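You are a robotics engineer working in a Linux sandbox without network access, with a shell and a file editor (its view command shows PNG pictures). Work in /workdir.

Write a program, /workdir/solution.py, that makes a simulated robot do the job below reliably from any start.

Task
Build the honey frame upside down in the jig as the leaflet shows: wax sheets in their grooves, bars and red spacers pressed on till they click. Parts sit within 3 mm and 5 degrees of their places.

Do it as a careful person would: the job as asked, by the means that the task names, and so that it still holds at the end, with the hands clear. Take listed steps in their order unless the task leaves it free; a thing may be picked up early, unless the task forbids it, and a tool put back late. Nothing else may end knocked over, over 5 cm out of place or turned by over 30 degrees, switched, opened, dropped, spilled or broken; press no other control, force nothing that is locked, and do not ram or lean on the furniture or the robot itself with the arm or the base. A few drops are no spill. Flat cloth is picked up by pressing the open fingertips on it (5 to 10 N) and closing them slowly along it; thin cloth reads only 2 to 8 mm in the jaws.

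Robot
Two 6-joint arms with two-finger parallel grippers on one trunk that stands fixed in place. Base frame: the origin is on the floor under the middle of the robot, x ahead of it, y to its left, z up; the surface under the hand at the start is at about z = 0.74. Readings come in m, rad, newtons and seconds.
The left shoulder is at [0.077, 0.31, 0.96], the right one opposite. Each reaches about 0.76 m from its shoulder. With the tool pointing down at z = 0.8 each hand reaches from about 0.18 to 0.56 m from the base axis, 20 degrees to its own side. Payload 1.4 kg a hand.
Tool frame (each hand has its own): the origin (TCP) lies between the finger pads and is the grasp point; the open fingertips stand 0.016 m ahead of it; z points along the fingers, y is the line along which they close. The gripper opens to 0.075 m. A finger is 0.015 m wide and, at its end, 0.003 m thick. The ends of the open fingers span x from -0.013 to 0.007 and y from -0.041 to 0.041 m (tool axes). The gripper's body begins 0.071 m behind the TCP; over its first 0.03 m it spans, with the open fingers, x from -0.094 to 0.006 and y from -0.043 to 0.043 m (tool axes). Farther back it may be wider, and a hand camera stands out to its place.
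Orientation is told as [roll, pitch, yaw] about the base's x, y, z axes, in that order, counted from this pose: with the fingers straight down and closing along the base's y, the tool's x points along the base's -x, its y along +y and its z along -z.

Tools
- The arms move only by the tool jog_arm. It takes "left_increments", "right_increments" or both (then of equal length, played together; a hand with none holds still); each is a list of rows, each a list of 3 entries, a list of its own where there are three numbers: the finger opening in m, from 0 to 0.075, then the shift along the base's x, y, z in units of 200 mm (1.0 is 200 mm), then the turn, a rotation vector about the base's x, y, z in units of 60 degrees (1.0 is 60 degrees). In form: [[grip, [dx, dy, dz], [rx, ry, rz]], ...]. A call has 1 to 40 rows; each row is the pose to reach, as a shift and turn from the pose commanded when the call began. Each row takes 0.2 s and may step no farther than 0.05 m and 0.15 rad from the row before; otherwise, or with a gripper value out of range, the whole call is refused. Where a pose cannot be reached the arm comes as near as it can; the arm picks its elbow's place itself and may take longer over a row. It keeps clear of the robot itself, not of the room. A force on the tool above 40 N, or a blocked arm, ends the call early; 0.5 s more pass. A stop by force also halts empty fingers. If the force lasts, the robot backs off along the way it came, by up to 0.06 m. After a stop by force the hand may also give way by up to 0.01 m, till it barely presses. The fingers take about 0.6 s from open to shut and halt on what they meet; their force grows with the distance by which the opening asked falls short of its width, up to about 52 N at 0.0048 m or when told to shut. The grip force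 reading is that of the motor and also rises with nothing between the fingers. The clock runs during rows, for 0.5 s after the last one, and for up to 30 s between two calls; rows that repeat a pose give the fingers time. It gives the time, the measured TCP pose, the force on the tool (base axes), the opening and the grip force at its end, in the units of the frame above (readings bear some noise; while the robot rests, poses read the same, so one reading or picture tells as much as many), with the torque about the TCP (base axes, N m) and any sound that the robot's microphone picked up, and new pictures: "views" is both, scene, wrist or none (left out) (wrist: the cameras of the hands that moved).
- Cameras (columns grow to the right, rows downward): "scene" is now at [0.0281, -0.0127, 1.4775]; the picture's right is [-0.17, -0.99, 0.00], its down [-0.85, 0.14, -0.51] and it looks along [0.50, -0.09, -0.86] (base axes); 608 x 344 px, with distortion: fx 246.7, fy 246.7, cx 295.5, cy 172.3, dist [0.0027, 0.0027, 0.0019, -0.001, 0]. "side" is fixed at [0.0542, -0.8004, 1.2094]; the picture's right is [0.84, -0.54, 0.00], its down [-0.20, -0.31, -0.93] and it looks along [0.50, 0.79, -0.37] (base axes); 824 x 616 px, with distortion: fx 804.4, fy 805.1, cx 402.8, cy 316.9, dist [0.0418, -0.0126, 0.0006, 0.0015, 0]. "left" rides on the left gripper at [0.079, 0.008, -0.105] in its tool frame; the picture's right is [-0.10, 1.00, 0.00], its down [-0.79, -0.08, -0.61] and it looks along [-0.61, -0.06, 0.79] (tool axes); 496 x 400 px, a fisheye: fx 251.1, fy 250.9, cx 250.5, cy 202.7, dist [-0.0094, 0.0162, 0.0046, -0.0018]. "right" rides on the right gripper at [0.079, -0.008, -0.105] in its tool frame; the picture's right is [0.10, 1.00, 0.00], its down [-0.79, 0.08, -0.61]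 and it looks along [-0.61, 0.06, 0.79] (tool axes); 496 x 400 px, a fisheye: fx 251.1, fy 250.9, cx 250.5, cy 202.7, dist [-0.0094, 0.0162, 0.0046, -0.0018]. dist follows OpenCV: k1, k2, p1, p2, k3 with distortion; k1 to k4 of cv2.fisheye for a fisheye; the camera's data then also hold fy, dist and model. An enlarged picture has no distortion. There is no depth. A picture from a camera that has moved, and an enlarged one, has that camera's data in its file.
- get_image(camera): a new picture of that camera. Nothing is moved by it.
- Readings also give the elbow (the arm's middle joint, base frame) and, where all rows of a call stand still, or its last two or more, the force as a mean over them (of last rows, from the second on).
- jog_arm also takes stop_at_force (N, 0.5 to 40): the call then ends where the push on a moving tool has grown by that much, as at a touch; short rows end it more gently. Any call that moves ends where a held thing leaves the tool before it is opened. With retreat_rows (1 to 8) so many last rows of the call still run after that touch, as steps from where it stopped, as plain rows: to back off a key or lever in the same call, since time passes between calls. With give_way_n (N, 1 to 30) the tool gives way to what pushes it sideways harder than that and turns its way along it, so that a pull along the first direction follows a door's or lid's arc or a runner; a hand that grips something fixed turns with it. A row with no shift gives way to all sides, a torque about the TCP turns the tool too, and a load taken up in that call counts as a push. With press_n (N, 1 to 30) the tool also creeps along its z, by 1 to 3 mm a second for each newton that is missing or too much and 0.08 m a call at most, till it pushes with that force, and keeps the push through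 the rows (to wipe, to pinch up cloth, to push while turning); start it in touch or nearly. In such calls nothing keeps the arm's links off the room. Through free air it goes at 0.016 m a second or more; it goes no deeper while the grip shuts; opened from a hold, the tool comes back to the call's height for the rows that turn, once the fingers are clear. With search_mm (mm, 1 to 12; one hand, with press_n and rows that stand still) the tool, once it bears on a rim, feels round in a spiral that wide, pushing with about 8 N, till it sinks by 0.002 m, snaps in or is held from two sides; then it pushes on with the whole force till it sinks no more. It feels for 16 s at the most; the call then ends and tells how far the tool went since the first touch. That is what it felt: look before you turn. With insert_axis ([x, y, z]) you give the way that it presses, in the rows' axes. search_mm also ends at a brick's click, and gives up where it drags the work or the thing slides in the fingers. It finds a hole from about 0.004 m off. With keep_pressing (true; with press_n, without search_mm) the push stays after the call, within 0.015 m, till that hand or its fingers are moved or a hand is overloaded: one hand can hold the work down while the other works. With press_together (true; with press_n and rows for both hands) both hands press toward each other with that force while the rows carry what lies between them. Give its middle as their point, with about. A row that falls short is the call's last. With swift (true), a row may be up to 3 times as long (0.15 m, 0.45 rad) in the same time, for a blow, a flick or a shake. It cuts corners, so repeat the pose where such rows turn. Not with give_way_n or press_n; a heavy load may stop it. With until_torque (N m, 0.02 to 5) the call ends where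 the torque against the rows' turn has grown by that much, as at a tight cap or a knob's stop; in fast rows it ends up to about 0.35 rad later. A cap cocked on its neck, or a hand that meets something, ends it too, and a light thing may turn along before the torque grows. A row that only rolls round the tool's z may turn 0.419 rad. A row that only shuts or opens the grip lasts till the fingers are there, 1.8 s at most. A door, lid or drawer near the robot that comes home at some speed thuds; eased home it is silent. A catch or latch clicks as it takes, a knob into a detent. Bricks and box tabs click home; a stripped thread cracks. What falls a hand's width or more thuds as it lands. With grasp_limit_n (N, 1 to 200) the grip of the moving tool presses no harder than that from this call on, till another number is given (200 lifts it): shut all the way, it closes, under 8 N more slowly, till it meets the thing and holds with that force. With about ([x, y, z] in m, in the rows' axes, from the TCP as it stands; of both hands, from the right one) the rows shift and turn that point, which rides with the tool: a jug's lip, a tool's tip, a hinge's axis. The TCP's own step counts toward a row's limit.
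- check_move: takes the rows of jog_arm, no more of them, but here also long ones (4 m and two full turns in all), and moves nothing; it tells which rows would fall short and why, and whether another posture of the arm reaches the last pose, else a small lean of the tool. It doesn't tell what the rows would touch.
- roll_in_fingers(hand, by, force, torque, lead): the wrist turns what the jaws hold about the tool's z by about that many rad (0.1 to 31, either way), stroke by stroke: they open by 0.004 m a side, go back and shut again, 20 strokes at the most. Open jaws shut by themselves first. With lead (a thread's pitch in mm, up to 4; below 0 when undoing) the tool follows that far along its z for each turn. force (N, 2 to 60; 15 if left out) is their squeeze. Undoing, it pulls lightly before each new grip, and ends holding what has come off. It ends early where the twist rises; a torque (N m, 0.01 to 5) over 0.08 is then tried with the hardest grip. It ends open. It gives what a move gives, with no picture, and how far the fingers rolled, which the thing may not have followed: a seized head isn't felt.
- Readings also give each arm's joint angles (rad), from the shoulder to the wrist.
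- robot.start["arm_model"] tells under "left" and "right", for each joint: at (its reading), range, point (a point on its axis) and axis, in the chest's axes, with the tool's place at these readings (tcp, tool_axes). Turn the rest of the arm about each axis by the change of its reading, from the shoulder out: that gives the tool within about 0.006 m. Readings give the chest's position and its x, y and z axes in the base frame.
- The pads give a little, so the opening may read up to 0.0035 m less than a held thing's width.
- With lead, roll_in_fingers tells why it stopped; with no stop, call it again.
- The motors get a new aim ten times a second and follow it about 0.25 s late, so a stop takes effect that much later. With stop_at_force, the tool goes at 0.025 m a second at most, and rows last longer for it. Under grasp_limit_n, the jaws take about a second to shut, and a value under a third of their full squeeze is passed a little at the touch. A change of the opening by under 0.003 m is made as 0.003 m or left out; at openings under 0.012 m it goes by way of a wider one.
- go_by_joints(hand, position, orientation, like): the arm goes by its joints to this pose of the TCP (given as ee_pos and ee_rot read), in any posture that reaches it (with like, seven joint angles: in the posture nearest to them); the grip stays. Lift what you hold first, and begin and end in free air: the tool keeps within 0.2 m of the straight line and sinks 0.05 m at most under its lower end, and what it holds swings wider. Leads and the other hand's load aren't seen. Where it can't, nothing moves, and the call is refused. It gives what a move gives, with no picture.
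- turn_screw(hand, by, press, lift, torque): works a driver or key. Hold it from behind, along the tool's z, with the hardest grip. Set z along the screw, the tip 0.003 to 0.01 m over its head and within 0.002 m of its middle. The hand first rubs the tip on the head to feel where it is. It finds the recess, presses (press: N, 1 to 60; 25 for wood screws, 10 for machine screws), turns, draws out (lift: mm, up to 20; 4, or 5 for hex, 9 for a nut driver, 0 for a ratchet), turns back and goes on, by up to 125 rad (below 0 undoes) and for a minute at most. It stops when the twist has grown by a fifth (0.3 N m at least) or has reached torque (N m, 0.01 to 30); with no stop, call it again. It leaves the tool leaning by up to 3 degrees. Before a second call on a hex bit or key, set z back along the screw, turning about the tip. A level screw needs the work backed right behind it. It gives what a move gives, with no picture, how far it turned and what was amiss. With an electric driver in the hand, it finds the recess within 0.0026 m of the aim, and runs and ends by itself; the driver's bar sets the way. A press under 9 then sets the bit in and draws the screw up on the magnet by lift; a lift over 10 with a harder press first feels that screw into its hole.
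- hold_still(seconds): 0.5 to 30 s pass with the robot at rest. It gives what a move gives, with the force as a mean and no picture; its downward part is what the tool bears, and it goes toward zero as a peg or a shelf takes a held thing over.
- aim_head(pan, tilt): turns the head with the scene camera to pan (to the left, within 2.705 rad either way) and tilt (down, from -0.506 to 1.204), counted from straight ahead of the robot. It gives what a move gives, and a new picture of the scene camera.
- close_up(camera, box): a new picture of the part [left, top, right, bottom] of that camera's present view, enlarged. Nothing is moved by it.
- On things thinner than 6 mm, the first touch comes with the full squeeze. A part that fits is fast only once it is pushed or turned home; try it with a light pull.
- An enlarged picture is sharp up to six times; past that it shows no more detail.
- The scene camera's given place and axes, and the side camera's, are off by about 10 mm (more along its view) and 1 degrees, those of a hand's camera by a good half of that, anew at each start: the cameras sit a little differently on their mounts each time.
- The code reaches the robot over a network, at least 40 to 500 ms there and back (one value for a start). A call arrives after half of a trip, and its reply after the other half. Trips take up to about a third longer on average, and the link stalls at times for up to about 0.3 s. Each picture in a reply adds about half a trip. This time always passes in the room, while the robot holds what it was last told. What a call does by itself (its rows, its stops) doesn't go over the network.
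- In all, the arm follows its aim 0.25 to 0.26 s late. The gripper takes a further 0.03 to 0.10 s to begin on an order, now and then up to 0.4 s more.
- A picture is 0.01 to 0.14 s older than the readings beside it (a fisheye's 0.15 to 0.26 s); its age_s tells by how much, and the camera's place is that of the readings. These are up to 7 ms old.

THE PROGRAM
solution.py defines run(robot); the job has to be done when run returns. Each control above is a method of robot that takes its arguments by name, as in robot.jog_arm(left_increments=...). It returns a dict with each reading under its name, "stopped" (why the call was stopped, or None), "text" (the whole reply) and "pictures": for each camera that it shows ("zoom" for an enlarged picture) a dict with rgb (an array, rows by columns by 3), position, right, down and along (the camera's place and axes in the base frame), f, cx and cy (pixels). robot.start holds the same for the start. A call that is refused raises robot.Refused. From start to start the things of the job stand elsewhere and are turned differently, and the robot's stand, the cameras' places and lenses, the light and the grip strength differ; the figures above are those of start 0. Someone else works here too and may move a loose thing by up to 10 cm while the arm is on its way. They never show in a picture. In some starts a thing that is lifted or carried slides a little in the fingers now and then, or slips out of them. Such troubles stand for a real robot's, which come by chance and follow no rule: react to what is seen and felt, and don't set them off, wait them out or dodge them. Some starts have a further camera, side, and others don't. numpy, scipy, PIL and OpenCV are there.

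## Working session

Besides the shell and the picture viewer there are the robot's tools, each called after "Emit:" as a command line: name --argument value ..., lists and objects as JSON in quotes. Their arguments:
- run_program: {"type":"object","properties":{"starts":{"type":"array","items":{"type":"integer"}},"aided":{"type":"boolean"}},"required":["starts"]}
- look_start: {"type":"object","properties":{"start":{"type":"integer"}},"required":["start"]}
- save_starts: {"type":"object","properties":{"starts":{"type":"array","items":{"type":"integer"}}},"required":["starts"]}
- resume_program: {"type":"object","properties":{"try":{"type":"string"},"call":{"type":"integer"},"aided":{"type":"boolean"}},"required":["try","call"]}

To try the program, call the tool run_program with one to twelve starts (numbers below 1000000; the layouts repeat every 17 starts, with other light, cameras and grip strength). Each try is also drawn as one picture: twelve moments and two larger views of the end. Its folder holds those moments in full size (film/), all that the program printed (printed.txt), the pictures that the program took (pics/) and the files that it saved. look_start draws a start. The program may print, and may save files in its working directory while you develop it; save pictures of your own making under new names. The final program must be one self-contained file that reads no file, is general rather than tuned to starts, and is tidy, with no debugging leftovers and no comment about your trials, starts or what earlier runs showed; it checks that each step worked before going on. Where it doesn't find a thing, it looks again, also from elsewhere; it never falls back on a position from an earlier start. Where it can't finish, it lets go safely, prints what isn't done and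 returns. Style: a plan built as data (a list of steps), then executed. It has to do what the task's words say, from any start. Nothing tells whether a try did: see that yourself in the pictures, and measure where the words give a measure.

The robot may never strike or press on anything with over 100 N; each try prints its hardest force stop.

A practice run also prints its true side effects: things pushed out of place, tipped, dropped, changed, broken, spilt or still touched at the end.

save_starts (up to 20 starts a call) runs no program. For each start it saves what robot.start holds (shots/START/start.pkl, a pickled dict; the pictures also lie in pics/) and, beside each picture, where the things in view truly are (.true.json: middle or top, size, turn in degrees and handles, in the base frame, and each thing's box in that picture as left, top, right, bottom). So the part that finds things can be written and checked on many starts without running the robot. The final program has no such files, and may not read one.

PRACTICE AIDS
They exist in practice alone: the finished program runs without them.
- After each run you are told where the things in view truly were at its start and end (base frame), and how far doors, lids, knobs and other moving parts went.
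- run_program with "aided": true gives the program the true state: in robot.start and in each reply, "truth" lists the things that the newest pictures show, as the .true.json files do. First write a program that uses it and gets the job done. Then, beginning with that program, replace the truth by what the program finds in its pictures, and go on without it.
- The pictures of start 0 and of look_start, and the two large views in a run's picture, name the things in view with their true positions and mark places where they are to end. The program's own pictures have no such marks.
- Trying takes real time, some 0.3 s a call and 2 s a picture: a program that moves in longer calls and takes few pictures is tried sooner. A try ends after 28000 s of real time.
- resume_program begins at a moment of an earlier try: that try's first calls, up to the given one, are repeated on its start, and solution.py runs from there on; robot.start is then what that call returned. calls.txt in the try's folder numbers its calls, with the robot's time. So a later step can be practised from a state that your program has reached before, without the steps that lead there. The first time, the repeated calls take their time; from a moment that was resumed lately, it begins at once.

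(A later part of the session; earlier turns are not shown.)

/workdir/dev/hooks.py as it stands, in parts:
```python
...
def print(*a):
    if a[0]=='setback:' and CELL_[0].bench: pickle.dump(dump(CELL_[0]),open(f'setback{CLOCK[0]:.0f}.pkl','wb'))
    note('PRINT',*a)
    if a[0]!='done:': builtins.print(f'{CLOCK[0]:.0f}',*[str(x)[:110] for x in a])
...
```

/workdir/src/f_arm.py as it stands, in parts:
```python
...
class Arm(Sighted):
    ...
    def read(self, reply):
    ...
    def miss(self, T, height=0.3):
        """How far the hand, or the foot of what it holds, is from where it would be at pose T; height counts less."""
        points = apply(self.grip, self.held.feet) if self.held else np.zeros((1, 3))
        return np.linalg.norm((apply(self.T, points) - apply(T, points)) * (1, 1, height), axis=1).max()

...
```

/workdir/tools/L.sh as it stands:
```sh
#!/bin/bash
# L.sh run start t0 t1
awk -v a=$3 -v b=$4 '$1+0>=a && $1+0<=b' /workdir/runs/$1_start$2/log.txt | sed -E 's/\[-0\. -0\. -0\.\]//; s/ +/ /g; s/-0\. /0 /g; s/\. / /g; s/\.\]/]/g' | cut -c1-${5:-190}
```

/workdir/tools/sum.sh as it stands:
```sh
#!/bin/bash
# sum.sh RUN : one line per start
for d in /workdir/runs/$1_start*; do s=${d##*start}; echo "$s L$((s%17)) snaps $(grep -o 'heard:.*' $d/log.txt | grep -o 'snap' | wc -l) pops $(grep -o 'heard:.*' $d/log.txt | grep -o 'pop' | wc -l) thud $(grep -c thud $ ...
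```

```bash
cd /workdir; tools/sum.sh 032; grep -n 'PRINT\|#####\|heard' runs/032_start38/log.txt | cut -c1-150 | head -24; grep -n 'PRINT\|#####\|heard\|### ' runs/032_start35/log.txt | cut -c1-150 | head -50
```

```text
35 L1 snaps 6 pops 2 thud 2 done 7 setb 3 via 0 repress 5 noroute 0 leant 0 purch 6 7 9 10 10 29 40 4 6  2376.6 END cpu 279
37 L3 snaps 7 pops 1 thud 0 done 9 setb 0 via 1 repress 2 noroute 6 leant 0 purch 7 10 10 4 26 35 3 5 6 6  1333.9 END cpu 111
38 L4 snaps 2 pops 0 thud 0 done 3 setb 2 via 0 repress 0 noroute 1 leant 0 purch 7 10 10 11  1101.4 END cpu 130
40 L6 snaps 6 pops 0 thud 0 done 9 setb 0 via 1 repress 1 noroute 5 leant 0 purch 4 10 4 4 26 37 3 4 6 5  1233.0 END cpu 104
43 L9 snaps 6 pops 0 thud 0 done 9 setb 0 via 1 repress 0 noroute 3 leant 0 purch 7 10 10 4 24 37 4 6 5 5  1091.0 END cpu 95
44 L10 snaps 7 pops 1 thud 0 done 9 setb 0 via 1 repress 0 noroute 0 leant 0 purch 7 10 10 10 38 37 4 6 5 5  1101.7 END cpu 91
32:  60.3 ##### top bar SEAT [0. 0. 20. 0. 0. 0.] l0.37@[0,25,10] w22 t35 k0 t0.3
63: 134.8 PRINT done: lay the top bar in the jig, groove up
64: 134.8 ##### side bar SEAT [0. -173.5 20.  0.  0.  0. ] l1.49@[0,0,100] w9 t80 k0 t6.8
98: 254.1    >> heard: snap
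104: 261.6 PRINT done: press on the right side bar
105: 261.6 ##### side bar SEAT [0. 0. 20. 0. 0. 0.] l0.36@[0,0,80] w9 t30 k0 t0.1
135: 339.2    >> heard: snap
143: 355.1 PRINT done: press on the middle side bar
144: 355.1 ##### side bar SEAT [0. 173.5 20. 0. 0. 0. ] l0.19@[0,0,80] w9 t15 k0 t0.3
234: 738.9 PRINT setback: the side bar does not go in
239: 751.4 ##### side bar SEAT [0. 173.5 20. 0. 0. 0. ] l0.20@[1,0,76] w8 t19 k3 t0.0
306: 991.6 PRINT setback: the side bar does not go in
315:1012.5 PRINT the frame has fallen out of the jig
345:1101.4 PRINT NOT DONE: lay the top bar in the jig, groove up
346:1101.4 PRINT NOT DONE: press on the right side bar
347:1101.4 PRINT NOT DONE: press on the middle side bar
348:1101.4 PRINT NOT DONE: press on the left side bar
349:1101.4 PRINT NOT DONE: slide the left wax sheet into its grooves
350:1101.4 PRINT NOT DONE: slide the right wax sheet into its grooves
351:1101.4 PRINT NOT DONE: press on the bottom bar
352:1101.4 PRINT NOT DONE: press on the left spacer
353:1101.4 PRINT NOT DONE: press on the right spacer
32:  67.0 ##### top bar SEAT [0. 0. 20. 0. 0. 0.] r0.10@[0,-25,10] w22 t30 k1 t0.1
50: 101.9 PRINT setback: the right arm was stopped: stopped in row 6 (right hand): the held thing left the tool; the commanded pose is now the measure
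57: 116.2 ##### top bar SEAT [0. 0. 20. 0. 0. 0.] r0.12@[0,-25,8] w22 t20 k1 t0.1
89: 201.9 PRINT done: lay the top bar in the jig, groove up
90: 201.9 ##### side bar SEAT [0. -173.5 20.  0.  0.  0. ] r2.35@[0,0,115] w9 t80 k0 t21.2
126: 349.1    >> heard: snap
132: 356.0 PRINT done: press on the right side bar
133: 356.0 ##### side bar SEAT [0. 0. 20. 0. 0. 0.] l1.27@[0,0,80] w9 t45 k0 t3.2
170: 474.4    >> heard: snap
176: 483.2 PRINT done: press on the middle side bar
177: 483.2 ##### side bar SEAT [0. 173.5 20. 0. 0. 0. ] l0.25@[0,0,80] w9 t15 k0 t0.2
210: 582.6    >> heard: snap
216: 591.8 PRINT done: press on the left side bar
217: 591.8 ##### wax sheet SEAT [0. 86.9 32. 0. 0. 0. ] r0.15@[0,-15,100] w2 t60 k0 t0.0
262: 732.4 PRINT done: slide the left wax sheet into its grooves
263: 732.4 ##### wax sheet SEAT [0. -86.9 32. 0. 0. 0. ] r0.19@[0,-15,88] w2 t55 k0 t0.0
299: 889.1    >> heard: pop
328:1017.2    >> heard: thud
378:1245.3 PRINT done: slide the right wax sheet into its grooves
379:1245.3 ### press side bar [0. 0. 0.]  r0.32@[0,0,126] w22 t5 k0
404:1317.8 ### press side bar [0. 0. 0.]  r0.44@[0,0,80] w22 t20 k0
427:1379.4 ### press side bar [0. 0. 0.]  l0.49@[0,0,80] w22 t15 k0
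451:1440.7 ##### bottom bar SEAT [0. 0. 150. 0. 0. 0.] r0.79@[0,-110,11] w10 t45 k7 t1.2
483:1561.5    >> heard: snap
495:1589.2    >> heard: pop
501:1593.7 ### press bottom bar [0. 0. 0.]  r0.80@[0,-20,4] w10 t20 k2
519:1649.7    >> heard: snap
528:1666.0 ### press bottom bar [0. -173. 0.]  r0.66@[0,-154,7] w10 t6 k3
542:1702.9    >> heard: snap
548:1709.7 PRINT done: press on the bottom bar
549:1709.7 ##### spacer SEAT [0. 190.3 20.4 0. 0. 0. ] l1.21@[0,0,12] w37 t30 k0 t6.9
574:1798.2    >> heard: thud
576:1798.2 PRINT setback: the left arm was stopped: stopped in row 23 (left hand): the arm was blocked; the commanded pose is now the measured one
583:1811.1 ##### spacer SEAT [0. 190.3 20.4 0. 0. 0. ] l1.14@[1,0,13] w36 t38 k19 t3.0
659:2279.1 PRINT setback: the spacer does not go in
670:2305.3 PRINT the frame has fallen out of the jig
692:2376.6 PRINT NOT DONE: lay the top bar in the jig, groove up
693:2376.6 PRINT NOT DONE: press on the right side bar
694:2376.6 PRINT NOT DONE: press on the middle side bar
695:2376.6 PRINT NOT DONE: press on the left side bar
696:2376.6 PRINT NOT DONE: slide the left wax sheet into its grooves
697:2376.6 PRINT NOT DONE: slide the right wax sheet into its grooves
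698:2376.6 PRINT NOT DONE: press on the bottom bar
699:2376.6 PRINT NOT DONE: press on the left spacer
700:2376.6 PRINT NOT DONE: press on the right spacer
```

```bash
cd /workdir; tools/L.sh 032 38 330 440 200
```

```text
 330.8 steady l [0.5 0.7 -1.5 0.1 0.1 -0.2] miss1.0 w8.4 F[-5.3 5.9 -1.7] sag [1 -3 -5 0 1 -0] 8s
 330.8 v023 r:0.87/232 d0.5 l:0.72/252 d0.7 s:0.73/210 d0.5 | side bar 0.66 0.70/73 [0.8 3.4 40.4 4.2 -0.1 -0.1] mv0.8 f5 t0.5
 333.8 part [1.9 1.8 35.7 3.7 -0.1 0 ] w8.4 F[2.6 -3 0.5]
 336.4 part [-0.6 -2.7 29 3.7 0.3 0.1] [0 -0.7 -1 ] w8.4 F[3.1 -2.5 0.2]
 339.2 >> heard: snap
 339.2 part [1.2 0.4 21.3 0.1 -0.1 0.1] w8.4 F[-1.5 1.7 -2.2]
 339.2 == put done purchase 9.9 TRUE [0 0 91] yaw -90.0 tilt 0 est [1.1 0.2 91.3]
 347.0 travel r 2 [-0.32 -0.25 0.34 -0.34 0 0 ] [-2 -4 0 -1 4 2] w19.7 F[-0.1 1 -1.6]
 349.2 == press done clicks 2 TRUE [0 0 90] yaw -90.0 tilt 0 est [0.9 0.5 90 ]
 350.6 jaws l 22 w22.3 F[-0.5 0.4 0.8] 0.1
 355.1 slide l [1.1 -1.1 3.2 -0.3 -0.3 0.2] miss1.8 w22.3 F[1.5 -1.9 -0.3]
 355.1 == let_go done TRUE [0 0 90] yaw -90.0 tilt 0 est [0.9 0.5 90 ]
 355.1 PRINT done: press on the middle side bar
 355.1 ##### side bar SEAT [0 173.5 20 0 0 0 ] l0.19@[0,0,80] w9 t15 k0 t0.3
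 355.1 off l goal [0 0 10] 21 30
 355.1 off l start [-5 0 19] 19 30
 357.8 slide l [1.5 -0.4 3.9 -0.1 -0.3 0 ] miss2.0 w31.4 F[0.1 -0.2 -0.3]
 364.0 travel l 3 [0.13 0.83 -0.72 -0.36 -0.06 -0.08] [-3 4 -18 10 10 0] w31.4 F[0.8 -0.6 1.7]
 364.0 v024 l:0.85/56 d1.6 s:0.82/61 d1.0 | side bar 0.61 0.65/141 [74.8 384.9 6.2 0 0 0 ] mv0.3 f4 t0.2
 368.0 steady l [-1.2 0.5 -2.7 0 0.4 0.1] miss1.6 w31.4 F[2.9 -0.4 -0.2] sag [0 -4 -6 1 0 -0] 4s
 368.0 v025 l:0.85/55 d1.4 s:0.83/61 d0.4 | side bar 0.56 0.65/119 [74.9 384.8 6.2 0 -0.1 -0.3] mv0.1 f4 t0.2
 372.5 slide l [0.7 0.9 5.1 0.2 -0.3 0.2] miss1.9 w31.4 F[0.3 0.1 1.6]
 379.7 steady l [1.4 -0.4 -0.8 0.1 0 0 ] miss1.4 w31.4 F[0.2 0.7 -1 ] sag [1 -6 1 -2 -1 0] 7s
 381.5 jaws l 0 w8.4 F[2.4 0.3 0.1] 38.6
 381.5 == grasp done TRUE [75 384 76] yaw -90.0 tilt 0 est [74.8 384.9 76.2]
 384.7 slide l [0.9 0 1.4 0 -0.1 0 ] miss1.2 w8.4 F[-1.9 -0.4 -1 ]
 384.7 v026 l:0.86/52 d1.2 s:0.87/52 d0.2 | side bar 0.42 0.62/63 [75.3 384.5 47.9 0.4 -0.3 -0.3] mv0.9 f16 t0.6
 384.7 == lift done purchase 11.0 TRUE [76 385 117] yaw -90.0 tilt 0 est [74.9 384.1 117.9]
 384.7 off l goal [0 0 10] 17 27
 384.7 off l start [0 0 10] 18 28
 387.5 slide l [1.4 0.2 -0.1 0 -0.2 0 ] miss1.7 w8.4 F[3.6 1.3 -0.5]
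 392.9 travel l 2 [-0.38 0.62 -0.22 -0.62 0.13 0.41] [3 1 -2 2 -5 -6] w8.4 F[4 -1.1 -0.5]
 401.3 travel r 2 [0.76 0.47 0.68 -2.23 0.27 0.67] [-1 2 4 6 0 4] w19.7 F[-1.7 -3 1 ]
 401.3 v027 r:0.83/159 d2.4 l:0.76/226 d1.4 s:0.72/151 d0.8 | side bar 0.58 0.73/80 [-0.3 177.6 61.5 3.6 0.5 -0.4] mv1.7 f5 t0.4
 409.4 steady l [-0.5 -0.5 0.7 0.1 0.1 0 ] miss0.8 w8.4 F[0.8 -0.6 0.1] sag [1 -5 -1 -2 -1 -2] 8s
 409.4 v028 r:0.82/177 d1.2 l:0.76/238 d0.4 s:0.75/117 d0.8 | side bar 0.52 0.64/84 [-0.9 175.8 42.2 4 0.5 0 ] mv0.4 f15 t1.3
 413.3 part [0.3 176.6 34.6 4.1 -0.1 -0.1] w8.4 F[-0.5 0.5 0.2]
 415.9 part [2.1 169.4 35.8 3.4 -0.5 -0.2] [0 -0.7 -1 ] w8.4 F[0.3 0.2 1.6]
 418.7 part [7.5 166.2 35.4 -1.4 -1.5 -0.4] w8.4 F[-1 -0.3 -0.2]
 421.3 part [7.9 170.4 31.7 -0.7 -1.4 0 ] [0 0 -1.2] w8.4 F[-6.3 1.7 0.6]
 423.9 part [8 169.9 32 -0.7 -1.6 -0.2] [0 0 -1.2] w8.4 F[1.2 -0.4 3.5]
 426.5 part [7.6 169.3 31.6 -0.8 -1.4 -0.1] [0 0 -2.4] w8.4 F[-2 0.7 5.2]
 428.5 part [2.7 174.3 44.6 3.6 -0.6 0 ] w8.4 F[-6.4 2.7 -2.1]
 428.5 v029 r:0.47/182 d1.2 l:0.54/236 d0.7 s:0.57/115 d0.6 | side bar 0.28 0.53/88 [3.9 174.8 45.1 3.5 -1.2 0.3] mv1.5 f30 t2.5 stray right 3
```

```bash
cd /workdir; cat > tools/show.py <<'E'
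import sys,cv2,numpy as np
a=[cv2.imread(f'/workdir/runs/{k}.jpg') for k in sys.argv[1:]]
w=max(x.shape[1] for x in a)
cv2.imwrite('/tmp/o.png',np.vstack([np.pad(x,((0,0),(0,w-x.shape[1]),(0,0))) for x in a]))
E
python3 tools/show.py 032_start38/v028 032_start38/v029
```

```text
(no output)
```

View /tmp/o.png

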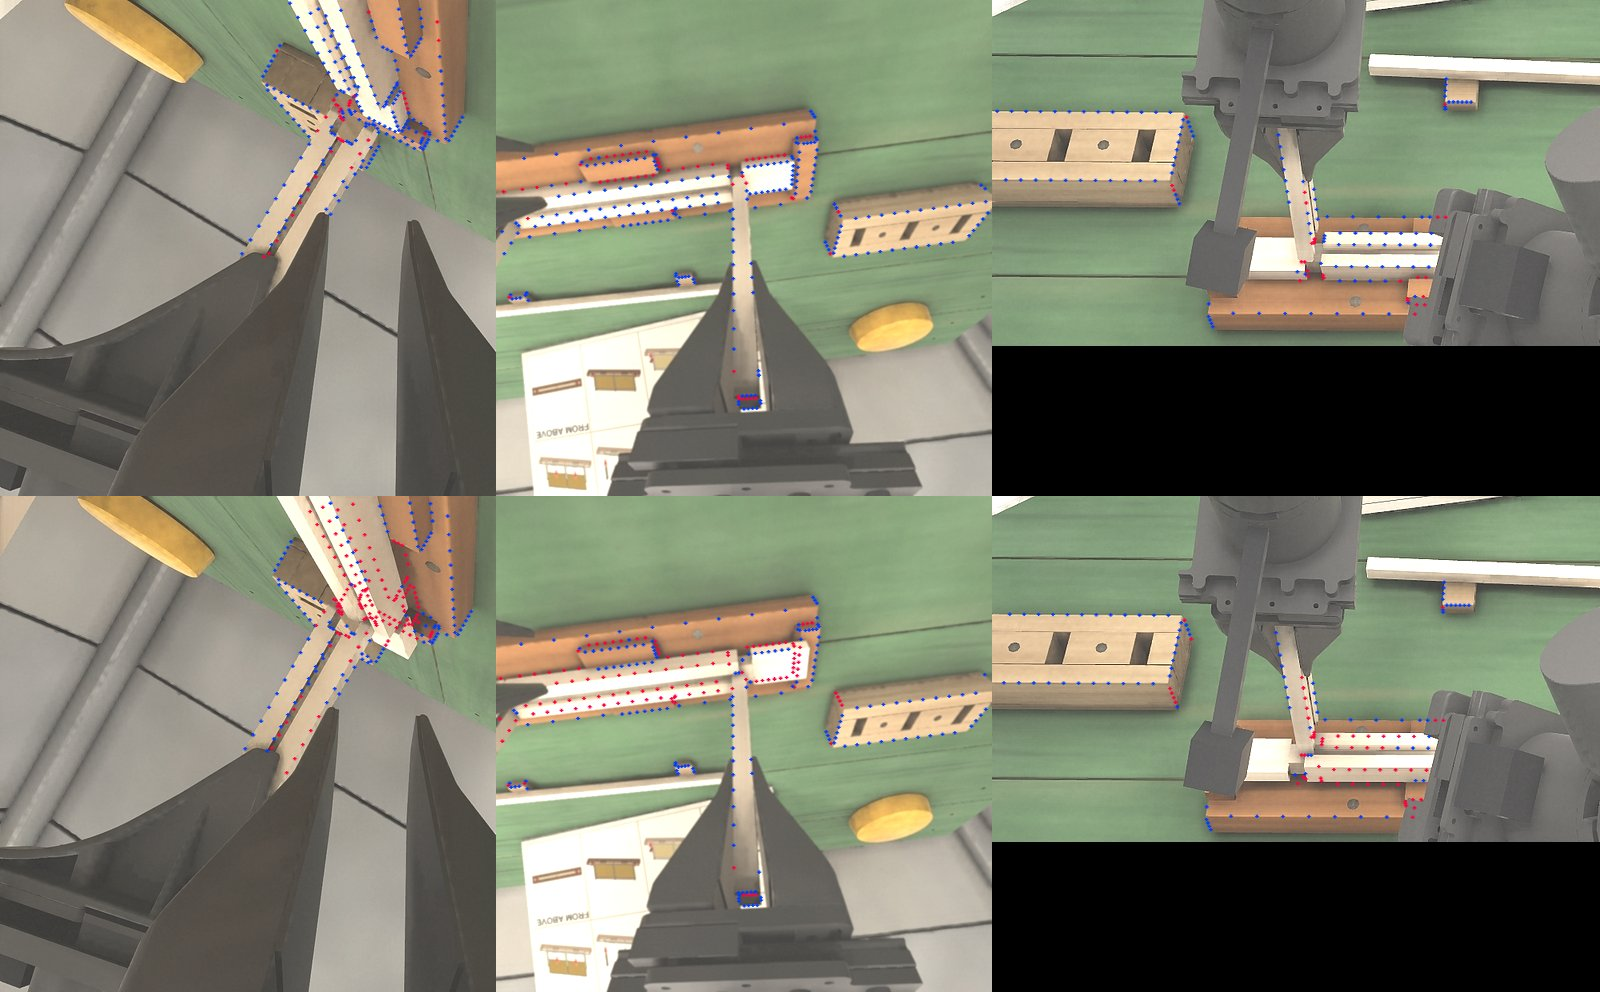

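```bash
cd /workdir; tools/L.sh 032 35 732 1025 175 | cut -c1-175; echo; tools/L.sh 032 35 1709 1812 175
```

```text
 732.4 slide r [3.6 0.6 1.1 -0.4 -0.6 -0.3] miss3.6 w15.2 F[5.4 1.1 -1.2]
 732.4 == let_go done TRUE [1 87 90] yaw 90.0 tilt 0 est [0.3 88 93.9]
 732.4 v040 l:0.66/289 d2.6 r:0.79/85 d1.3 s:0.72/169 d1.2 | wax sheet 0.62 0.74/20 [0.3 86.8 32.1 0.4 0.1 179.4] mv0.3 f5 t0.7
 732.4 PRINT done: slide the left wax sheet into its grooves
 732.4 ##### wax sheet SEAT [0 -86.9 32 0 0 0 ] r0.19@[0,-15,88] w2 t55 k0 t0.0
 741.4 travel l 1 [0.32 -0.25 0.34 -0.34 0 0 ] [-13 -1 4 -14 6 6] w22.4 F[0.3 -1 -1 ]
 741.4 off r goal [0 -6 8] 21 28
 741.4 off r start [0 0 10] 21 31
 743.6 slide r [4.2 0.6 4.8 0 -0.9 -0.2] miss4.5 w24.2 F[2 0.3 -0.2]
 754.7 travel r 3 [-0.07 0.73 -0.29 -0.55 -0.96 -1.38] [-18 -24 49 -62 52 16] w24.2 F[-3.6 -0.7 -0.4]
 754.7 v041 r:0.99/17 d0.9 s:0.79/201 d0.5 | wax sheet 0.46 0.54/57 [45.4 -356.6 6 -0.1 0.3 -0.1] mv1.6 f9 t0.5
 759.7 steady r [-0.8 -2.1 -4.8 2.3 -1.4 -0.4] miss2.7 w24.2 F[-0.8 0.2 -0.7] sag [4 7 -17 16 -16 -15] 5s
 762.8 slide r [-1.2 0.5 -4.7 1.3 0 -0.2] miss1.9 w24.2 F[-0.2 -0.5 1.5]
 778.5 steady r [0.3 2.4 -2.5 1 -0.3 0.4] miss2.5 w24.2 F[3.4 0.8 0.7] sag [10 10 -17 16 -16 -16] 16s
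 781.1 jaws r 0 w1.2 F[-0.1 0.3 1 ] 36.8
 781.1 == grasp done TRUE [44 -355 64] yaw -90.0 tilt 1 est [45.8 -356.5 64 ]
 784.4 slide r [-0.7 2.9 -4.8 1.1 -0.2 0.1] miss5.0 w1.2 F[-4 -0.7 -1.6]
 784.4 v042 r:0.98/21 d0.6 s:0.78/180 d0.5 | wax sheet 0.72 0.78/49 [42.8 -350.7 41.1 1.7 0.5 1.1] mv2.1 f3 t0.2
 784.4 == lift done purchase 40.1 TRUE [43 -352 99] yaw -89.0 tilt 1 est [43.3 -352.4 99.1]
 784.4 off r goal [0 0 20] 17 37
 784.4 off r start [0 -11 16] 11 27
 787.9 slide r [-1.4 3.8 -2.5 1.1 -0.1 0.3] miss5.8 w1.2 F[-3.8 -0.8 0.2]
 803.2 travel r 3 [0.08 0.53 -0.46 -0.16 0.94 1.48] [16 -4 22 -17 -48 -20] w1.2 F[-1.8 -0.3 -0.5]
 803.2 off l start [0 0 10] 27 29
 805.4 slide l [3.8 -1.2 -3 0 0.2 -0.5] miss4.0 w22.4 F[-2 -0.4 -1.7]
 812.9 travel l 1 [-1.19 0.33 0.18 -1.52 0.72 0.85] [8 11 -16 4 -6 -18] w22.4 F[0.3 2.1 0.5]
 812.9 v043 l:0.62/60 d1.6 r:0.86/76 d1.4 s:0.95/95 d0.3 | wax sheet 0.81 0.88/57 [-3.4 -84.5 183.9 1.3 -1.4 179.5] mv7.1 f5 t0.7
 825.7 steady r [-1.6 -2.6 -7.3 -1.2 0.8 -0.2] miss6.0 w1.2 F[2.8 -0.3 1.2] sag [-10 7 -17 16 16 4] 13s
 825.7 v044 l:0.71/154 d1.9 r:0.86/80 d0.5 s:0.90/129 d0.2 | wax sheet 0.81 0.87/54 [-3.1 -91 157.5 1.4 1.8 179.8] mv0.7 f5 t0.7
 838.4 steady r [-2.6 -3 -7 -1 0.6 0 ] miss6.5 w1.2 F[0.2 1.3 0 ] sag [-9 10 -17 16 16 5] 13s
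 838.4 v045 l:0.74/133 d1.8 r:0.87/84 d1.0 s:0.90/130 d0.2 | wax sheet 0.73 0.84/55 [-3.9 -90.9 158.5 -0.9 -1.7 -179.9] mv1.0 f5 t0.7
 851.1 steady r [-2.6 -2.6 -6 -1.2 0.7 -0.1] miss6.3 w1.2 F[1.4 -0.4 0.1] sag [-9 9 -17 16 16 5] 13s
 851.1 v046 l:0.72/144 d1.0 r:0.84/82 d0.8 s:0.91/130 d0.2 | wax sheet 0.81 0.87/53 [-3.5 -92.5 158.7 1.1 1.8 179.9] mv1.0 f5 t0.6
 863.8 steady r [-1.1 -2.9 -8.5 -1.2 0.9 -0.3] miss6.2 w1.2 F[0.9 0 0.1] sag [-10 7 -17 16 16 7] 13s
 863.8 v047 l:0.73/162 d1.0 r:0.89/79 d0.6 s:0.92/130 d0.3 | wax sheet 0.81 0.87/52 [-2.4 -92.2 156.9 1.3 1.8 179.5] mv0.6 f5 t0.6
 876.5 steady r [-1.5 -2 -3.8 -1 0.1 0 ] miss4.5 w1.2 F[-3.8 -0.2 -1.9] sag [-11 10 -17 16 16 6] 13s
 879.0 part [0.3 -89.5 147.1 0.3 1.1 179.9] w1.2 F[-0.5 -0.3 0.6]
 881.6 part [2.5 -89 144 -1.6 0.6 179.8] w1.2 F[1.3 0.5 4 ]
 884.1 part [3.1 -85.3 140.3 1.5 0.1 -180 ] w1.2 F[4.1 -0.8 6.3]
 886.6 part [3 -83.9 137.2 1.8 0.7 -179.7] w1.2 F[3.4 0 5.1]
 889.1 >> heard: pop
 889.1 part [2.5 -86.1 132.8 1.6 0 -179.9] w1.2 F[-0.8 0.4 2 ]
 892.2 part [16 -89.2 126 6.6 -1 -179.4] w1.2 F[-1.5 0.6 6.9]
 895.5 part [32.5 -87.6 123.7 11.9 -0.6 -178.6] w1.3 F[1 0.9 7.2]
 899.7 part [-2.5 -91.4 159.1 1.7 1.7 179.8] w1.2 F[-4.3 -0.2 -2.8]
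 899.7 v048 l:0.63/132 d1.1 r:0.85/85 d0.8 s:0.87/131 d0.8 | wax sheet 0.81 0.87/56 [-2.4 -111 165 -1.7 -20.9 -178.6] mv20.5 f5 t0.8
 904.1 slide r [0.2 -4.4 -7 -1.4 0 -0.2] miss7.2 w1.2 F[0.4 1.3 -0.4]
 904.1 v049 l:0.57/82 d0.9 r:0.89/63 d1.1 s:0.91/115 d0.3 | wax sheet 0.82 0.88/56 [-0.3 -91.9 168.3 -0.1 2.1 179.9] mv1.7 f5 t0.8
 917.1 steady r [0 -2.4 -7.1 -1 0.3 0 ] miss4.9 w1.3 F[0.6 -1.2 0.3] sag [-7 7 -17 16 16 8] 13s
 917.1 v050 l:0.69/121 d0.8 r:0.89/66 d1.2 s:0.86/127 d0.4 | wax sheet 0.83 0.89/54 [-0.2 -88.1 150.9 0.7 -2.3 179.7] mv7.7 f10 t1.3 stray wax sheet 3
 930.6 steady r [-1.2 -1.3 -7.4 -1 0.5 -0.2] miss4.4 w1.3 F[1.7 -0.4 -0.9] sag [-9 6 -17 16 16 9] 14s
 930.6 v051 l:0.60/128 d0.9 r:0.89/65 d0.8 s:0.91/127 d0.3 | wax sheet 0.86 0.92/56 [-1.7 -90.6 157.7 0.7 1.6 179.7] mv0.8 f5 t0.7
 943.4 steady r [-1.7 -1.7 -6.3 -1.1 0.3 0.3] miss5.0 w1.3 F[3.4 -1.3 0.6] sag [-11 10 -17 16 16 3] 13s
 943.4 v052 l:0.60/121 d0.5 r:0.85/70 d0.3 s:0.90/127 d0.3 | wax sheet 0.83 0.89/56 [-2.4 -90.6 159 -0.5 -1.9 -179.7] mv0.3 f5 t0.6
 956.2 steady r [-0.1 -2.3 -6.3 -1.1 0.4 -0.2] miss5.0 w1.2 F[0.4 -0.8 -0.5] sag [-10 4 -17 16 16 7] 13s
 958.7 part [0.4 -91.6 146.2 0 1.6 179.9] w1.2 F[1.7 -0.2 -0.9]
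 961.2 part [-0.8 -91.5 134.5 0.4 1.7 179.8] w1.2 F[3.1 -0.4 1.1]
 963.8 part [-1.3 -90.6 120.9 -0.4 -1.7 -179.8] w1.2 F[-3 1.1 -1.7]
 966.9 part [0.3 -91.8 91.8 -0.7 -1.7 -180 ] w1.2 F[2.6 -0.7 0.8]
 970.0 part [-1 -90.7 64 0.5 1.7 179.9] w1.2 F[1.1 0.4 0.6]
 973.1 part [-0.7 -91.5 44 0 1.6 179.8] w1.2 F[1 0 2.6]
 975.7 part [-0.6 -89.9 43.2 0.1 1.2 179.6] w1.2 F[0.5 -0.9 5.2]
 978.2 part [-0.5 -88.5 42.3 0.1 0.6 179.8] [0 0 -1.2] w1.2 F[1.1 -1.2 6.2]
 980.7 part [-0.6 -87.3 41.2 0.4 -0.1 179.7] [0 0 -2.4] w1.2 F[0.2 -2.2 8.5]
 988.4 part [-2.6 -98.1 155.9 -1.1 -4.6 -179.9] w1.2 F[-0.6 -0.6 -1.6]
 990.9 travel l 1 [-1.17 0.27 0.3 -1.59 0.7 1.36] [4 13 -12 0 -1 -13] w22.4 F[2.1 -3 0.8]
 990.9 v053 l:0.36/205 d2.1 r:0.42/71 d1.0 s:0.38/176 d0.4 | wax sheet 0.40 0.47/57 [-2.6 -98.8 152.1 0.6 -4.3 -179.9] mv3.9 f40 t5.4
1008.4 steady r [-1.5 -6.4 -11.1 -2.5 0.5 0 ] miss12.2 w1.2 F[-0.8 0.8 -2.9] sag [-9 0 -17 16 16 2] 18s
1008.4 v054 l:0.35/206 d1.8 r:0.40/81 d3.2 s:0.38/172 d0.5 | wax sheet 0.29 0.42/54 [-1.8 -95.1 151.7 -1.4 -2.3 -179.1] mv3.9 f40 t4.2 stray left 3 stray right 8
1017.2 >> heard: thud
1024.7 steady r [-2 -3.2 -5.9 -1.2 0.4 -0.2] miss6.5 w1.2 F[-0.9 1 -1.5] sag [-10 8 -17 16 16 6] 16s
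1024.7 v055 l:0.28/195 d0.7 r:0.79/69 d2.0 s:0.57/178 d1.7 | wax sheet 0.73 0.78/53 [-3.9 -96 159.5 1.2 4.6 179.7] mv3.8 f15 t1.6

1709.7 slide r [-3.4 -2.3 0.3 -0.9 -0.1 0 ] miss4.1 w23.2 F[-1.5 -1.1 -0.1]
1709.7 == let_go done TRUE [0 0 155] yaw -90.0 tilt 89 est [-3.4 -2.4 155.7]
1709.7 PRINT done: press on the bottom bar
1709.7 ##### spacer SEAT [0 190.3 20.4 0 0 0 ] l1.21@[0,0,12] w37 t30 k0 t6.9
1709.7 off r start [0 0 20] 12 31
1719.2 slide r [-2.9 -2.3 -0.9 -0.8 0.3 -0.2] miss3.7 w23.2 F[-1.5 0.2 -0.1]
1724.8 travel r 1 [-0.32 -0.25 0.34 -0.34 0 0 ] [-16 6 7 10 7 21] w23.2 F[1.4 0 1.5]
1724.8 off l goal [0 0 10] 19 28
1724.8 off l start [6 0 8] 25 29
1727.0 slide l [2 -1.7 -2.4 0 0.6 -0.4] miss2.7 w59.2 F[-1 0.1 -0.4]
1735.6 travel l 2 [-0.96 0.96 -0.21 -0.39 0.16 -0.26] [4 5 -5 0 2 -16] w59.2 F[-3.8 3.9 1.8]
1735.6 v089 l:0.00/0 d4.9 s:0.00/0 d0.1 | spacer 0.91 0.98/58 [-169.5 163.4 0 0 0 19.8] mv0.7 f2 t0.1
1743.8 steady l [-0.1 0.8 -2.6 0.3 0.3 -0.1] miss1.1 w59.2 F[1.8 -2.6 0 ] sag [-3 -13 15 -2 -2 12] 8s
1745.9 slide l [0 1.2 1.4 0.1 0.2 0.1] miss1.3 w59.2 F[-1.5 1.7 1.7]
1749.6 steady l [1.2 0.4 0.3 -0.2 0.1 0.1] miss1.3 w59.2 F[-1.6 2.5 -0.4] sag [-6 -13 15 -3 -1 14] 4s
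1751.7 jaws l 0 w36.4 F[-0.4 0.3 -0.4] 35.2
1751.7 == grasp done TRUE [-167 164 8] yaw -70.0 tilt 0 est [-169.5 163.4 7.4]
1754.2 slide l [0.7 -1.3 1.5 -0.2 -0.2 0 ] miss1.7 w36.4 F[2.9 -3.4 -0.9]
1754.2 v090 l:0.95/4 d1.0 s:0.00/0 d0.1 | spacer 0.81 0.91/38 [-167.1 162.9 21.5 1.3 0.1 19.8] mv1.9 f2 t0.1
1754.2 == lift done purchase 6.1 TRUE [-166 163 29] yaw -70.0 tilt 0 est [-167 162.8 28.9]
1754.2 off l goal [0 0 140] 2 27
1754.2 off l start [0 0 10] 21 31
1757.1 slide l [0.7 -1.1 0.9 -0.2 -0.2 -0.2] miss1.5 w36.4 F[0.2 0.3 -0.5]
1769.4 travel l 3 [-0.2 0.4 0.03 -0.68 -0.47 1.77] [-6 15 -16 7 -2 -6] w36.4 F[-2.1 -0.5 0.5]
1780.0 travel r 2 [1.16 0.66 0.24 -1.52 -0.91 -1.32] [-9 2 13 -9 45 7] w23.2 F[0.4 -0.1 1.8]
1780.0 v091 r:0.85/8 d1.5 l:0.95/96 d2.3 s:0.83/217 d1.4 | spacer 0.62 0.84/48 [0.6 185.8 187.6 -0.4 -0.5 179.2] mv1.0 f4 t0.5
1787.8 slide l [73.2 -3.8 48.9 -4.3 -16.3 3.2] miss82.0 w36.4 F[6.1 0.8 6.9]
1787.8 v092 r:0.04/77 d4.2 l:0.24/183 d7.9 s:0.21/220 d0.4 | spacer 0.62 0.74/44 [84.4 191.8 101.3 26.3 -5.1 -174.3] mv9.6 f25 t3.4 stray left 3 stray right 8
1798.2 >> heard: thud
1798.2 >> stopped in row 23 (left hand): the arm was blocked; the commanded pose is now the measured one
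1798.2 PRINT setback: the left arm was stopped: stopped in row 23 (left hand): the arm was blocked; the commanded pose is now the measured one
1799.5 jaws l 0 w36.4 F[-0.8 0.3 0.6] 35.0
1800.8 jaws r 23 w23.2 F[0 0 0.1] 0.0
1811.1 travel r 2 [-0.32 -0.25 0.34 -0.34 0 0 ] [-8 18 -11 16 11 10] w23.2 F[3.4 -0.2 1.8]
1811.1 v093 s:0.29/399 d0.0 | side bar NOT 0.01 0.01/51 [0 -173.5 20 0 0 0 ] mv0.0 f9 t0.7
1811.1 v094 s:0.17/466 d0.0 | side bar NOT 0.01 0.02/40 [0 0 20 0 0 0] mv0.0 f9 t0.9 stray side bar 3
1811.1 v095 s:0.34/370 d0.5 | side bar 0.11 0.40/45 [1.1 177.2 16 5.5 1.1 3.6] mv5.6 f9 t0.7 stray side bar 8
1811.1 ##### spacer SEAT [0 190.3 20.4 0 0 0 ] l1.14@[1,0,13] w36 t38 k19 t3.0
1811.1 off l goal [0 0 140] 2 27
```

```bash
cd /workdir; grep -h 'travel r\|aim_here\|stopped in' runs/032_start35/log.txt | cut -c1-110 | head -16; echo; cat > /tmp/t5.py <<'E'
import re,glob,numpy as np
np.set_printoptions(precision=0,suppress=True,linewidth=200)
for d in sorted(glob.glob('/workdir/runs/032_start*')):
    L=open(d+'/log.txt').read()
    for h in 'lr':
        E=np.array([[float(x) for x in m.split()] for m in re.findall(r'travel %s \d+ \[[^\]]*\] \[([^\]]*)\]'%h,L)])
        S=np.array([[float(x) for x in m.split()] for m in re.findall(r'steady %s .*sag \[([^\]]*)\]'%h,L)])
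        M=np.array([float(m) for m in re.findall(r'steady %s .*miss([\d.]+)'%h,L)])
        print(d[-2:],h,'travel mean',E.mean(0),'sd',E.std(0),'sag',S.mean(0),S.std(0),'miss %.1f %.1f'%(np.median(M),np.percentile(M,90)))
E
python3 /tmp/t5.py
```

```text
   0.8 aim_here l [0. 1. -1. 0. 0. -0.]
   1.7 aim_here r [-0. 0. -0. 0. 0. 0.]
   6.2   travel r 1 [-0.32 -0.25 0.34 -0.34 0. 0. ] [-2. -6. 1. -1. -4. 2.] w75.0 F[2.5 0.8 1.6]
  18.2   travel r 1 [-0.36 0.21 0.06 -0.12 -0.01 0.06] [0. 5. 4. -5. 6. 3.] w75.0 F[-2.8 1.5 -1.2]
  24.8   travel r 1 [-0.32 -0.25 0.34 -0.34 0. 0. ] [-4. -6. -5. 4. 0. 2.] w19.8 F[2.5 0.2 1.6]
  53.1   travel r 1 [0.58 0.3 0.11 -0.78 -0.23 0.51] [-1. 4. 0. -0. 3. 1.] w19.8 F[-1.8 -1.4 -0.6]
  57.6   travel r 1 [0.65 0.79 -0.33 -0.33 -0.79 -0.12] [0. 9. -10. 9. 5. -4.] w19.8 F[-2.6 -3.6 -1. ]
  64.4   travel r 1 [-0.32 -0.25 0.34 -0.34 0. 0. ] [2. -9. 1. -4. -3. -1.] w19.8 F[1.8 -0.5 1.4]
  76.1   travel r 2 [0.2 1.08 -0.69 -0.47 0.51 1.48] [3. -8. 15. -5. -3. -5.] w43.8 F[-5.2 0.2 0.2]
 101.9    >> stopped in row 6 (right hand): the held thing left the tool; the commanded pose is now the measur
 101.9 PRINT setback: the right arm was stopped: stopped in row 6 (right hand): the held thing left the tool; 
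 116.2   travel r 2 [-0.32 -0.25 0.34 -0.34 0. 0. ] [6. -1. -11. 4. -0. -2.] w0.0 F[2.8 0.1 1.2]
 124.7   travel r 1 [0.09 1.14 -0.71 -0.4 0.34 -1.54] [-1. 7. -16. 10. -1. 6.] w43.7 F[-5.5 -1.2 0.8]
 160.5   travel r 2 [0.23 0.72 0.04 -0.84 0.32 -1.78] [3. 9. -2. 8. -11. 4.] w21.7 F[-1.9 -0.7 0.6]
 247.6   travel r 3 [1.08 1.23 -0.67 -1.76 -1.05 -0.28] [1. -6. -2. 10. 2. -2.] w30.6 F[-2.9 -4.9 1.2]
 288.1   travel r 1 [0.24 0.06 1.16 -2.64 -0.24 0.06] [8. -16. 2. 15. -14. -3.] w8.4 F[1.9 1.1 -0.4]

35 l travel mean [-4.  5. -1. -3.  3. -0.] sd [ 9. 11. 17. 14. 10. 12.] sag [ 1. -5. 15. -5. 10.  9.] [3. 8. 6. 7. 9. 5.] miss 6.8 7.6
35 r travel mean [-0.  3.  8. -0. -0.  2.] sd [10. 12. 15. 23. 26. 12.] sag [ -6.   3. -12.   9.  12.   3.] [ 5.  8.  9. 11.  9.  8.] miss 3.8 6.2
37 l travel mean [  1.   2.  10.  -6.  -6. -13.] sd [ 3.  8. 11. 11. 11. 12.] sag [  3. -10.  -4.   2.  -5.  12.] [3. 7. 9. 9. 9. 7.] miss 1.0 1.7
37 r travel mean [-2.  2.  3. -3.  3.  3.] sd [ 4.  8.  9. 14. 10.  4.] sag [  2. -12.   1.   4.  -1.  -7.] [ 3.  7.  8. 11.  9.  5.] miss 0.9 2.1
38 l travel mean [-0.  2.  1.  2.  1.  0.] sd [ 2.  8.  9. 11.  5.  4.] sag [2. 9. 4. 0. 1. 0.] [ 1. 13.  9.  9.  4.  1.] miss 1.8 5.8/tmp/t5.py:9: RuntimeWarning: Mean of empty slice.
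  print(d[-2:],h,'travel mean',E.mean(0),'sd',E.std(0),'sag',S.mean(0),S.std(0),'miss %.1f %.1f'%(np.median(M),np.percentile(M,90)))
numpy/_core/_methods.py:144: RuntimeWarning: invalid value encountered in scalar divide
  ret = ret.dtype.type(ret / rcount)
numpy/_core/_methods.py:222: RuntimeWarning: Degrees of freedom <= 0 for slice
  ret = _var(a, axis=axis, dtype=dtype, out=out, ddof=ddof,
numpy/_core/_methods.py:180: RuntimeWarning: invalid value encountered in divide
  arrmean = um.true_divide(arrmean, div, out=arrmean,
numpy/_core/_methods.py:214: RuntimeWarning: invalid value encountered in scalar divide
  ret = ret.dtype.type(ret / rcount)
numpy/_core/fromnumeric.py:3860: RuntimeWarning: Mean of empty slice.
  return _methods._mean(a, axis=axis, dtype=dtype,
Traceback (most recent call last):
  File "/tmp/t5.py", line 9, in <module>
    print(d[-2:],h,'travel mean',E.mean(0),'sd',E.std(0),'sag',S.mean(0),S.std(0),'miss %.1f %.1f'%(np.median(M),np.percentile(M,90)))
                                                                                                                 ~~~~~~~~~~~~~^^^^^^
IndexError: index -1 is out of bounds for axis 0 with size 0
```

```bash
cd /workdir; for s in 35 37 40 43 44; do echo "== $s"; grep -h 'travel [lr] [0-9] \[-\?0.32 -0.25\|stopped in' runs/032_start$s/log.txt | sed -E 's/travel (.) . \[[^]]*\]/\1/; s/ w[0-9].*//; s/\. / /g; s/\.\]/]/; s/ +/ /g' | sort -k2,2 -s | cut -c1-50 | tr '\n' ';'; echo; done; grep 'steady l' runs/032_start35/log.txt | sed -E 's/ w[0-9].*sag/ sag/' | awk 'NR%3==0' | head -14 | cut -c1-120
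```

```text
== 35
 101.9 >> stopped in row 6 (right hand): the held ; 349.1 >> stopped in row 8 (right hand): the arm w;1798.2 >> stopped in row 23 (left hand): the arm w; 101.9 PRINT setback: the right arm was stopped: s;1798.2 PRINT setback: the left arm was stopped: st; 15.2 l [0 -8 -2 5 -5 -1]; 48.1 l [-8 -1 -6 6 6 6]; 235.2 l [-11 5 -10 0 16 9]; 341.1 l [-9 -2 -0 -5 11 7]; 600.1 l [-13 -5 0 -7 -0 6]; 741.4 l [-13 -1 4 -14 6 6];1254.9 l [-13 5 -3 -14 4 -3];1450.3 l [-15 -6 4 -7 6 9];1568.2 l [-14 15 5 -14 1 4];2376.6 l [-18 -36 48 -16 38 18]; 6.2 r [-2 -6 1 -1 -4 2]; 24.8 r [-4 -6 -5 4 0 2]; 64.4 r [2 -9 1 -4 -3 -1]; 116.2 r [6 -1 -11 4 -0 -2]; 370.6 r [-15 24 22 -13 13 8]; 467.1 r [-3 4 21 -4 6 6]; 576.2 r [-5 5 23 -6 8 12];1388.4 r [-17 1 9 -3 15 13];1724.8 r [-16 6 7 10 7 21];1811.1 r [-8 18 -11 16 11 10];2293.6 r [-8 40 -11 26 11 8];2319.8 r [-5 17 -2 17 12 5];
== 37
 254.6 >> stopped in row 9 (left hand): the arm wa; 16.6 l [2 -4 -4 5 -2 -1]; 46.8 l [-2 -9 3 -7 2 3]; 280.6 l [4 -0 19 -14 -10 -28]; 578.7 l [5 -11 15 -7 -13 -16]; 693.8 l [-1 10 28 -17 -13 -21]; 817.7 l [3 -4 26 -16 -15 -25]; 899.4 l [-1 -1 21 -13 -9 -25];1169.1 l [3 -7 21 -18 -11 -25];1248.4 l [2 1 17 -15 -10 -23]; 7.0 r [1 -10 3 -2 -5 1]; 25.9 r [-2 -2 -5 6 -3 3]; 61.6 r [4 -7 -1 -4 -2 -0]; 156.7 r [3 -6 4 -3 -7 -5]; 249.6 r [-2 -3 2 -2 0 1]; 329.6 r [0 -6 9 -8 1 6]; 409.0 r [-6 -0 12 -7 11 6]; 553.2 r [-7 1 13 -9 6 9]; 923.3 r [1 -1 6 -10 12 -1];1044.7 r [-5 5 3 -9 8 2];1327.2 r [-1 -5 8 -4 5 3];
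== 40
 289.5 >> stopped in row 12 (left hand): the arm w; 14.6 l [-1 -8 -0 1 2 -1]; 42.8 l [-5 -6 -1 -3 5 3]; 314.1 l [-3 -1 22 -11 -8 -23]; 582.9 l [5 -9 18 -9 -16 -22]; 689.2 l [3 10 31 -18 -13 -24]; 814.1 l [-1 -6 30 -17 -11 -28]; 899.9 l [-2 -2 25 -18 -6 -24];1114.9 l [-1 -3 26 -16 -2 -17];1194.7 l [3 -1 23 -13 -9 -27]; 6.2 r [1 -3 -7 8 -4 0]; 23.4 r [-1 -2 -5 6 -1 4]; 60.3 r [4 -1 -5 4 -3 -3]; 195.0 r [-0 -7 -1 2 1 -3]; 281.8 r [1 -4 4 -3 -1 3]; 357.3 r [2 0 3 -1 3 4]; 466.3 r [-3 2 12 -7 5 14]; 558.4 r [-1 3 9 -9 4 9]; 922.6 r [3 6 -6 2 1 -2];1023.7 r [4 2 3 -6 -0 -0];1227.8 r [2 -4 7 -3 -0 -1];
== 43
 17.2 l [0 -5 -3 5 2 -0]; 49.9 l [-1 -9 -0 1 3 2]; 468.4 l [1 -10 1 2 1 -3]; 574.3 l [1 -8 4 -4 0 0]; 982.6 l [0 -7 -4 -1 -0 -0];1059.5 l [-0 -8 2 -2 -2 1]; 6.9 r [0 -2 -5 2 -4 1]; 26.8 r [2 -2 -5 5 -2 -1]; 68.4 r [6 -3 -0 -2 -6 -3]; 162.9 r [-1 -7 -6 -4 7 7]; 252.1 r [-3 -3 2 -2 6 5]; 347.6 r [-0 -6 5 -4 2 1]; 445.3 r [-1 -11 3 1 -0 2]; 686.6 r [-4 -3 -10 -0 2 6]; 765.6 r [-0 7 7 -8 -1 -3]; 872.2 r [-5 -5 -2 -1 0 0];1085.4 r [1 -4 -7 1 1 -4];
== 44
 14.3 l [2 -5 -0 3 2 -1]; 44.7 l [-1 -3 -2 2 4 1]; 160.1 l [-3 -6 6 -5 3 6]; 261.7 l [3 -6 -2 -3 0 0]; 490.4 l [-4 -11 -4 1 6 3]; 579.0 l [-1 -9 3 -1 4 -1]; 685.6 l [4 -8 -0 -4 1 -5]; 759.4 l [-1 -4 7 -8 1 -3]; 987.9 l [1 -7 -8 3 4 0];1068.3 l [-4 -11 2 -5 5 4]; 6.1 r [3 -2 -6 7 -2 -1]; 23.3 r [-1 -7 -2 6 3 4]; 60.2 r [0 -2 -4 1 -2 2]; 292.3 r [-3 10 0 -4 3 5]; 366.4 r [-2 -8 2 -6 5 1]; 469.3 r [-4 -6 6 -7 -1 5]; 794.9 r [1 -12 3 -6 3 3]; 888.3 r [2 -1 5 -8 -1 6];1096.0 r [1 -8 3 -5 1 -6];
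 437.6   steady l [1.1 -0.7 0.4 -0.1 -0.4 0. ] miss1.9 sag [-4. -18. 17. -2. 1. 15.] 14s
 510.6   steady l [-0.8 -0.1 -0.9 0.1 0.2 -0. ] miss0.8 sag [3. -18. 16. -3. -2. 9.] 8s
1403.2   steady l [1. 0.6 -2.2 0.1 0.2 -0.2] miss1.3 sag [-3. -12. 8. -1. 1. 12.] 9s
1749.6   steady l [1.2 0.4 0.3 -0.2 0.1 0.1] miss1.3 sag [-6. -13. 15. -3. -1. 14.] 4s
1892.0   steady l [-0.7 -6.2 6.4 -2.7 0.4 -0.5] miss7.7 sag [3. 0. 17. -16. 16. 12.] 16s
1949.7   steady l [0.1 -5.5 6.6 -2.6 0.1 -0.3] miss6.8 sag [2. 1. 17. -0. 16. 8.] 16s
1999.0   steady l [-0.1 -6. 6.3 -2.7 0.1 -0.5] miss7.5 sag [2. -1. 17. -7. 16. 13.] 16s
2059.0   steady l [0.3 -6.1 5.7 -2.7 0.1 -0.3] miss7.5 sag [3. -5. 17. -6. 16. 7.] 16s
2117.0   steady l [-1.5 -5.7 5.1 -2.3 0.5 -0.4] miss7.1 sag [2. 0. 17. 2. 16. 6.] 17s
2167.3   steady l [-0.1 -6.3 6.1 -2.7 0.4 -0.1] miss7.6 sag [3. -0. 17. -10. 16. 6.] 17s
2226.5   steady l [-0.7 -5.3 6.1 -2.6 0.3 -0.2] miss6.6 sag [2. 3. 17. -13. 16. 11.] 15s
2269.3   steady l [0.6 -5.3 6.3 -2.7 0.3 -0.1] miss6.7 sag [2. -1. 17. -0. 16. 8.] 14s
```

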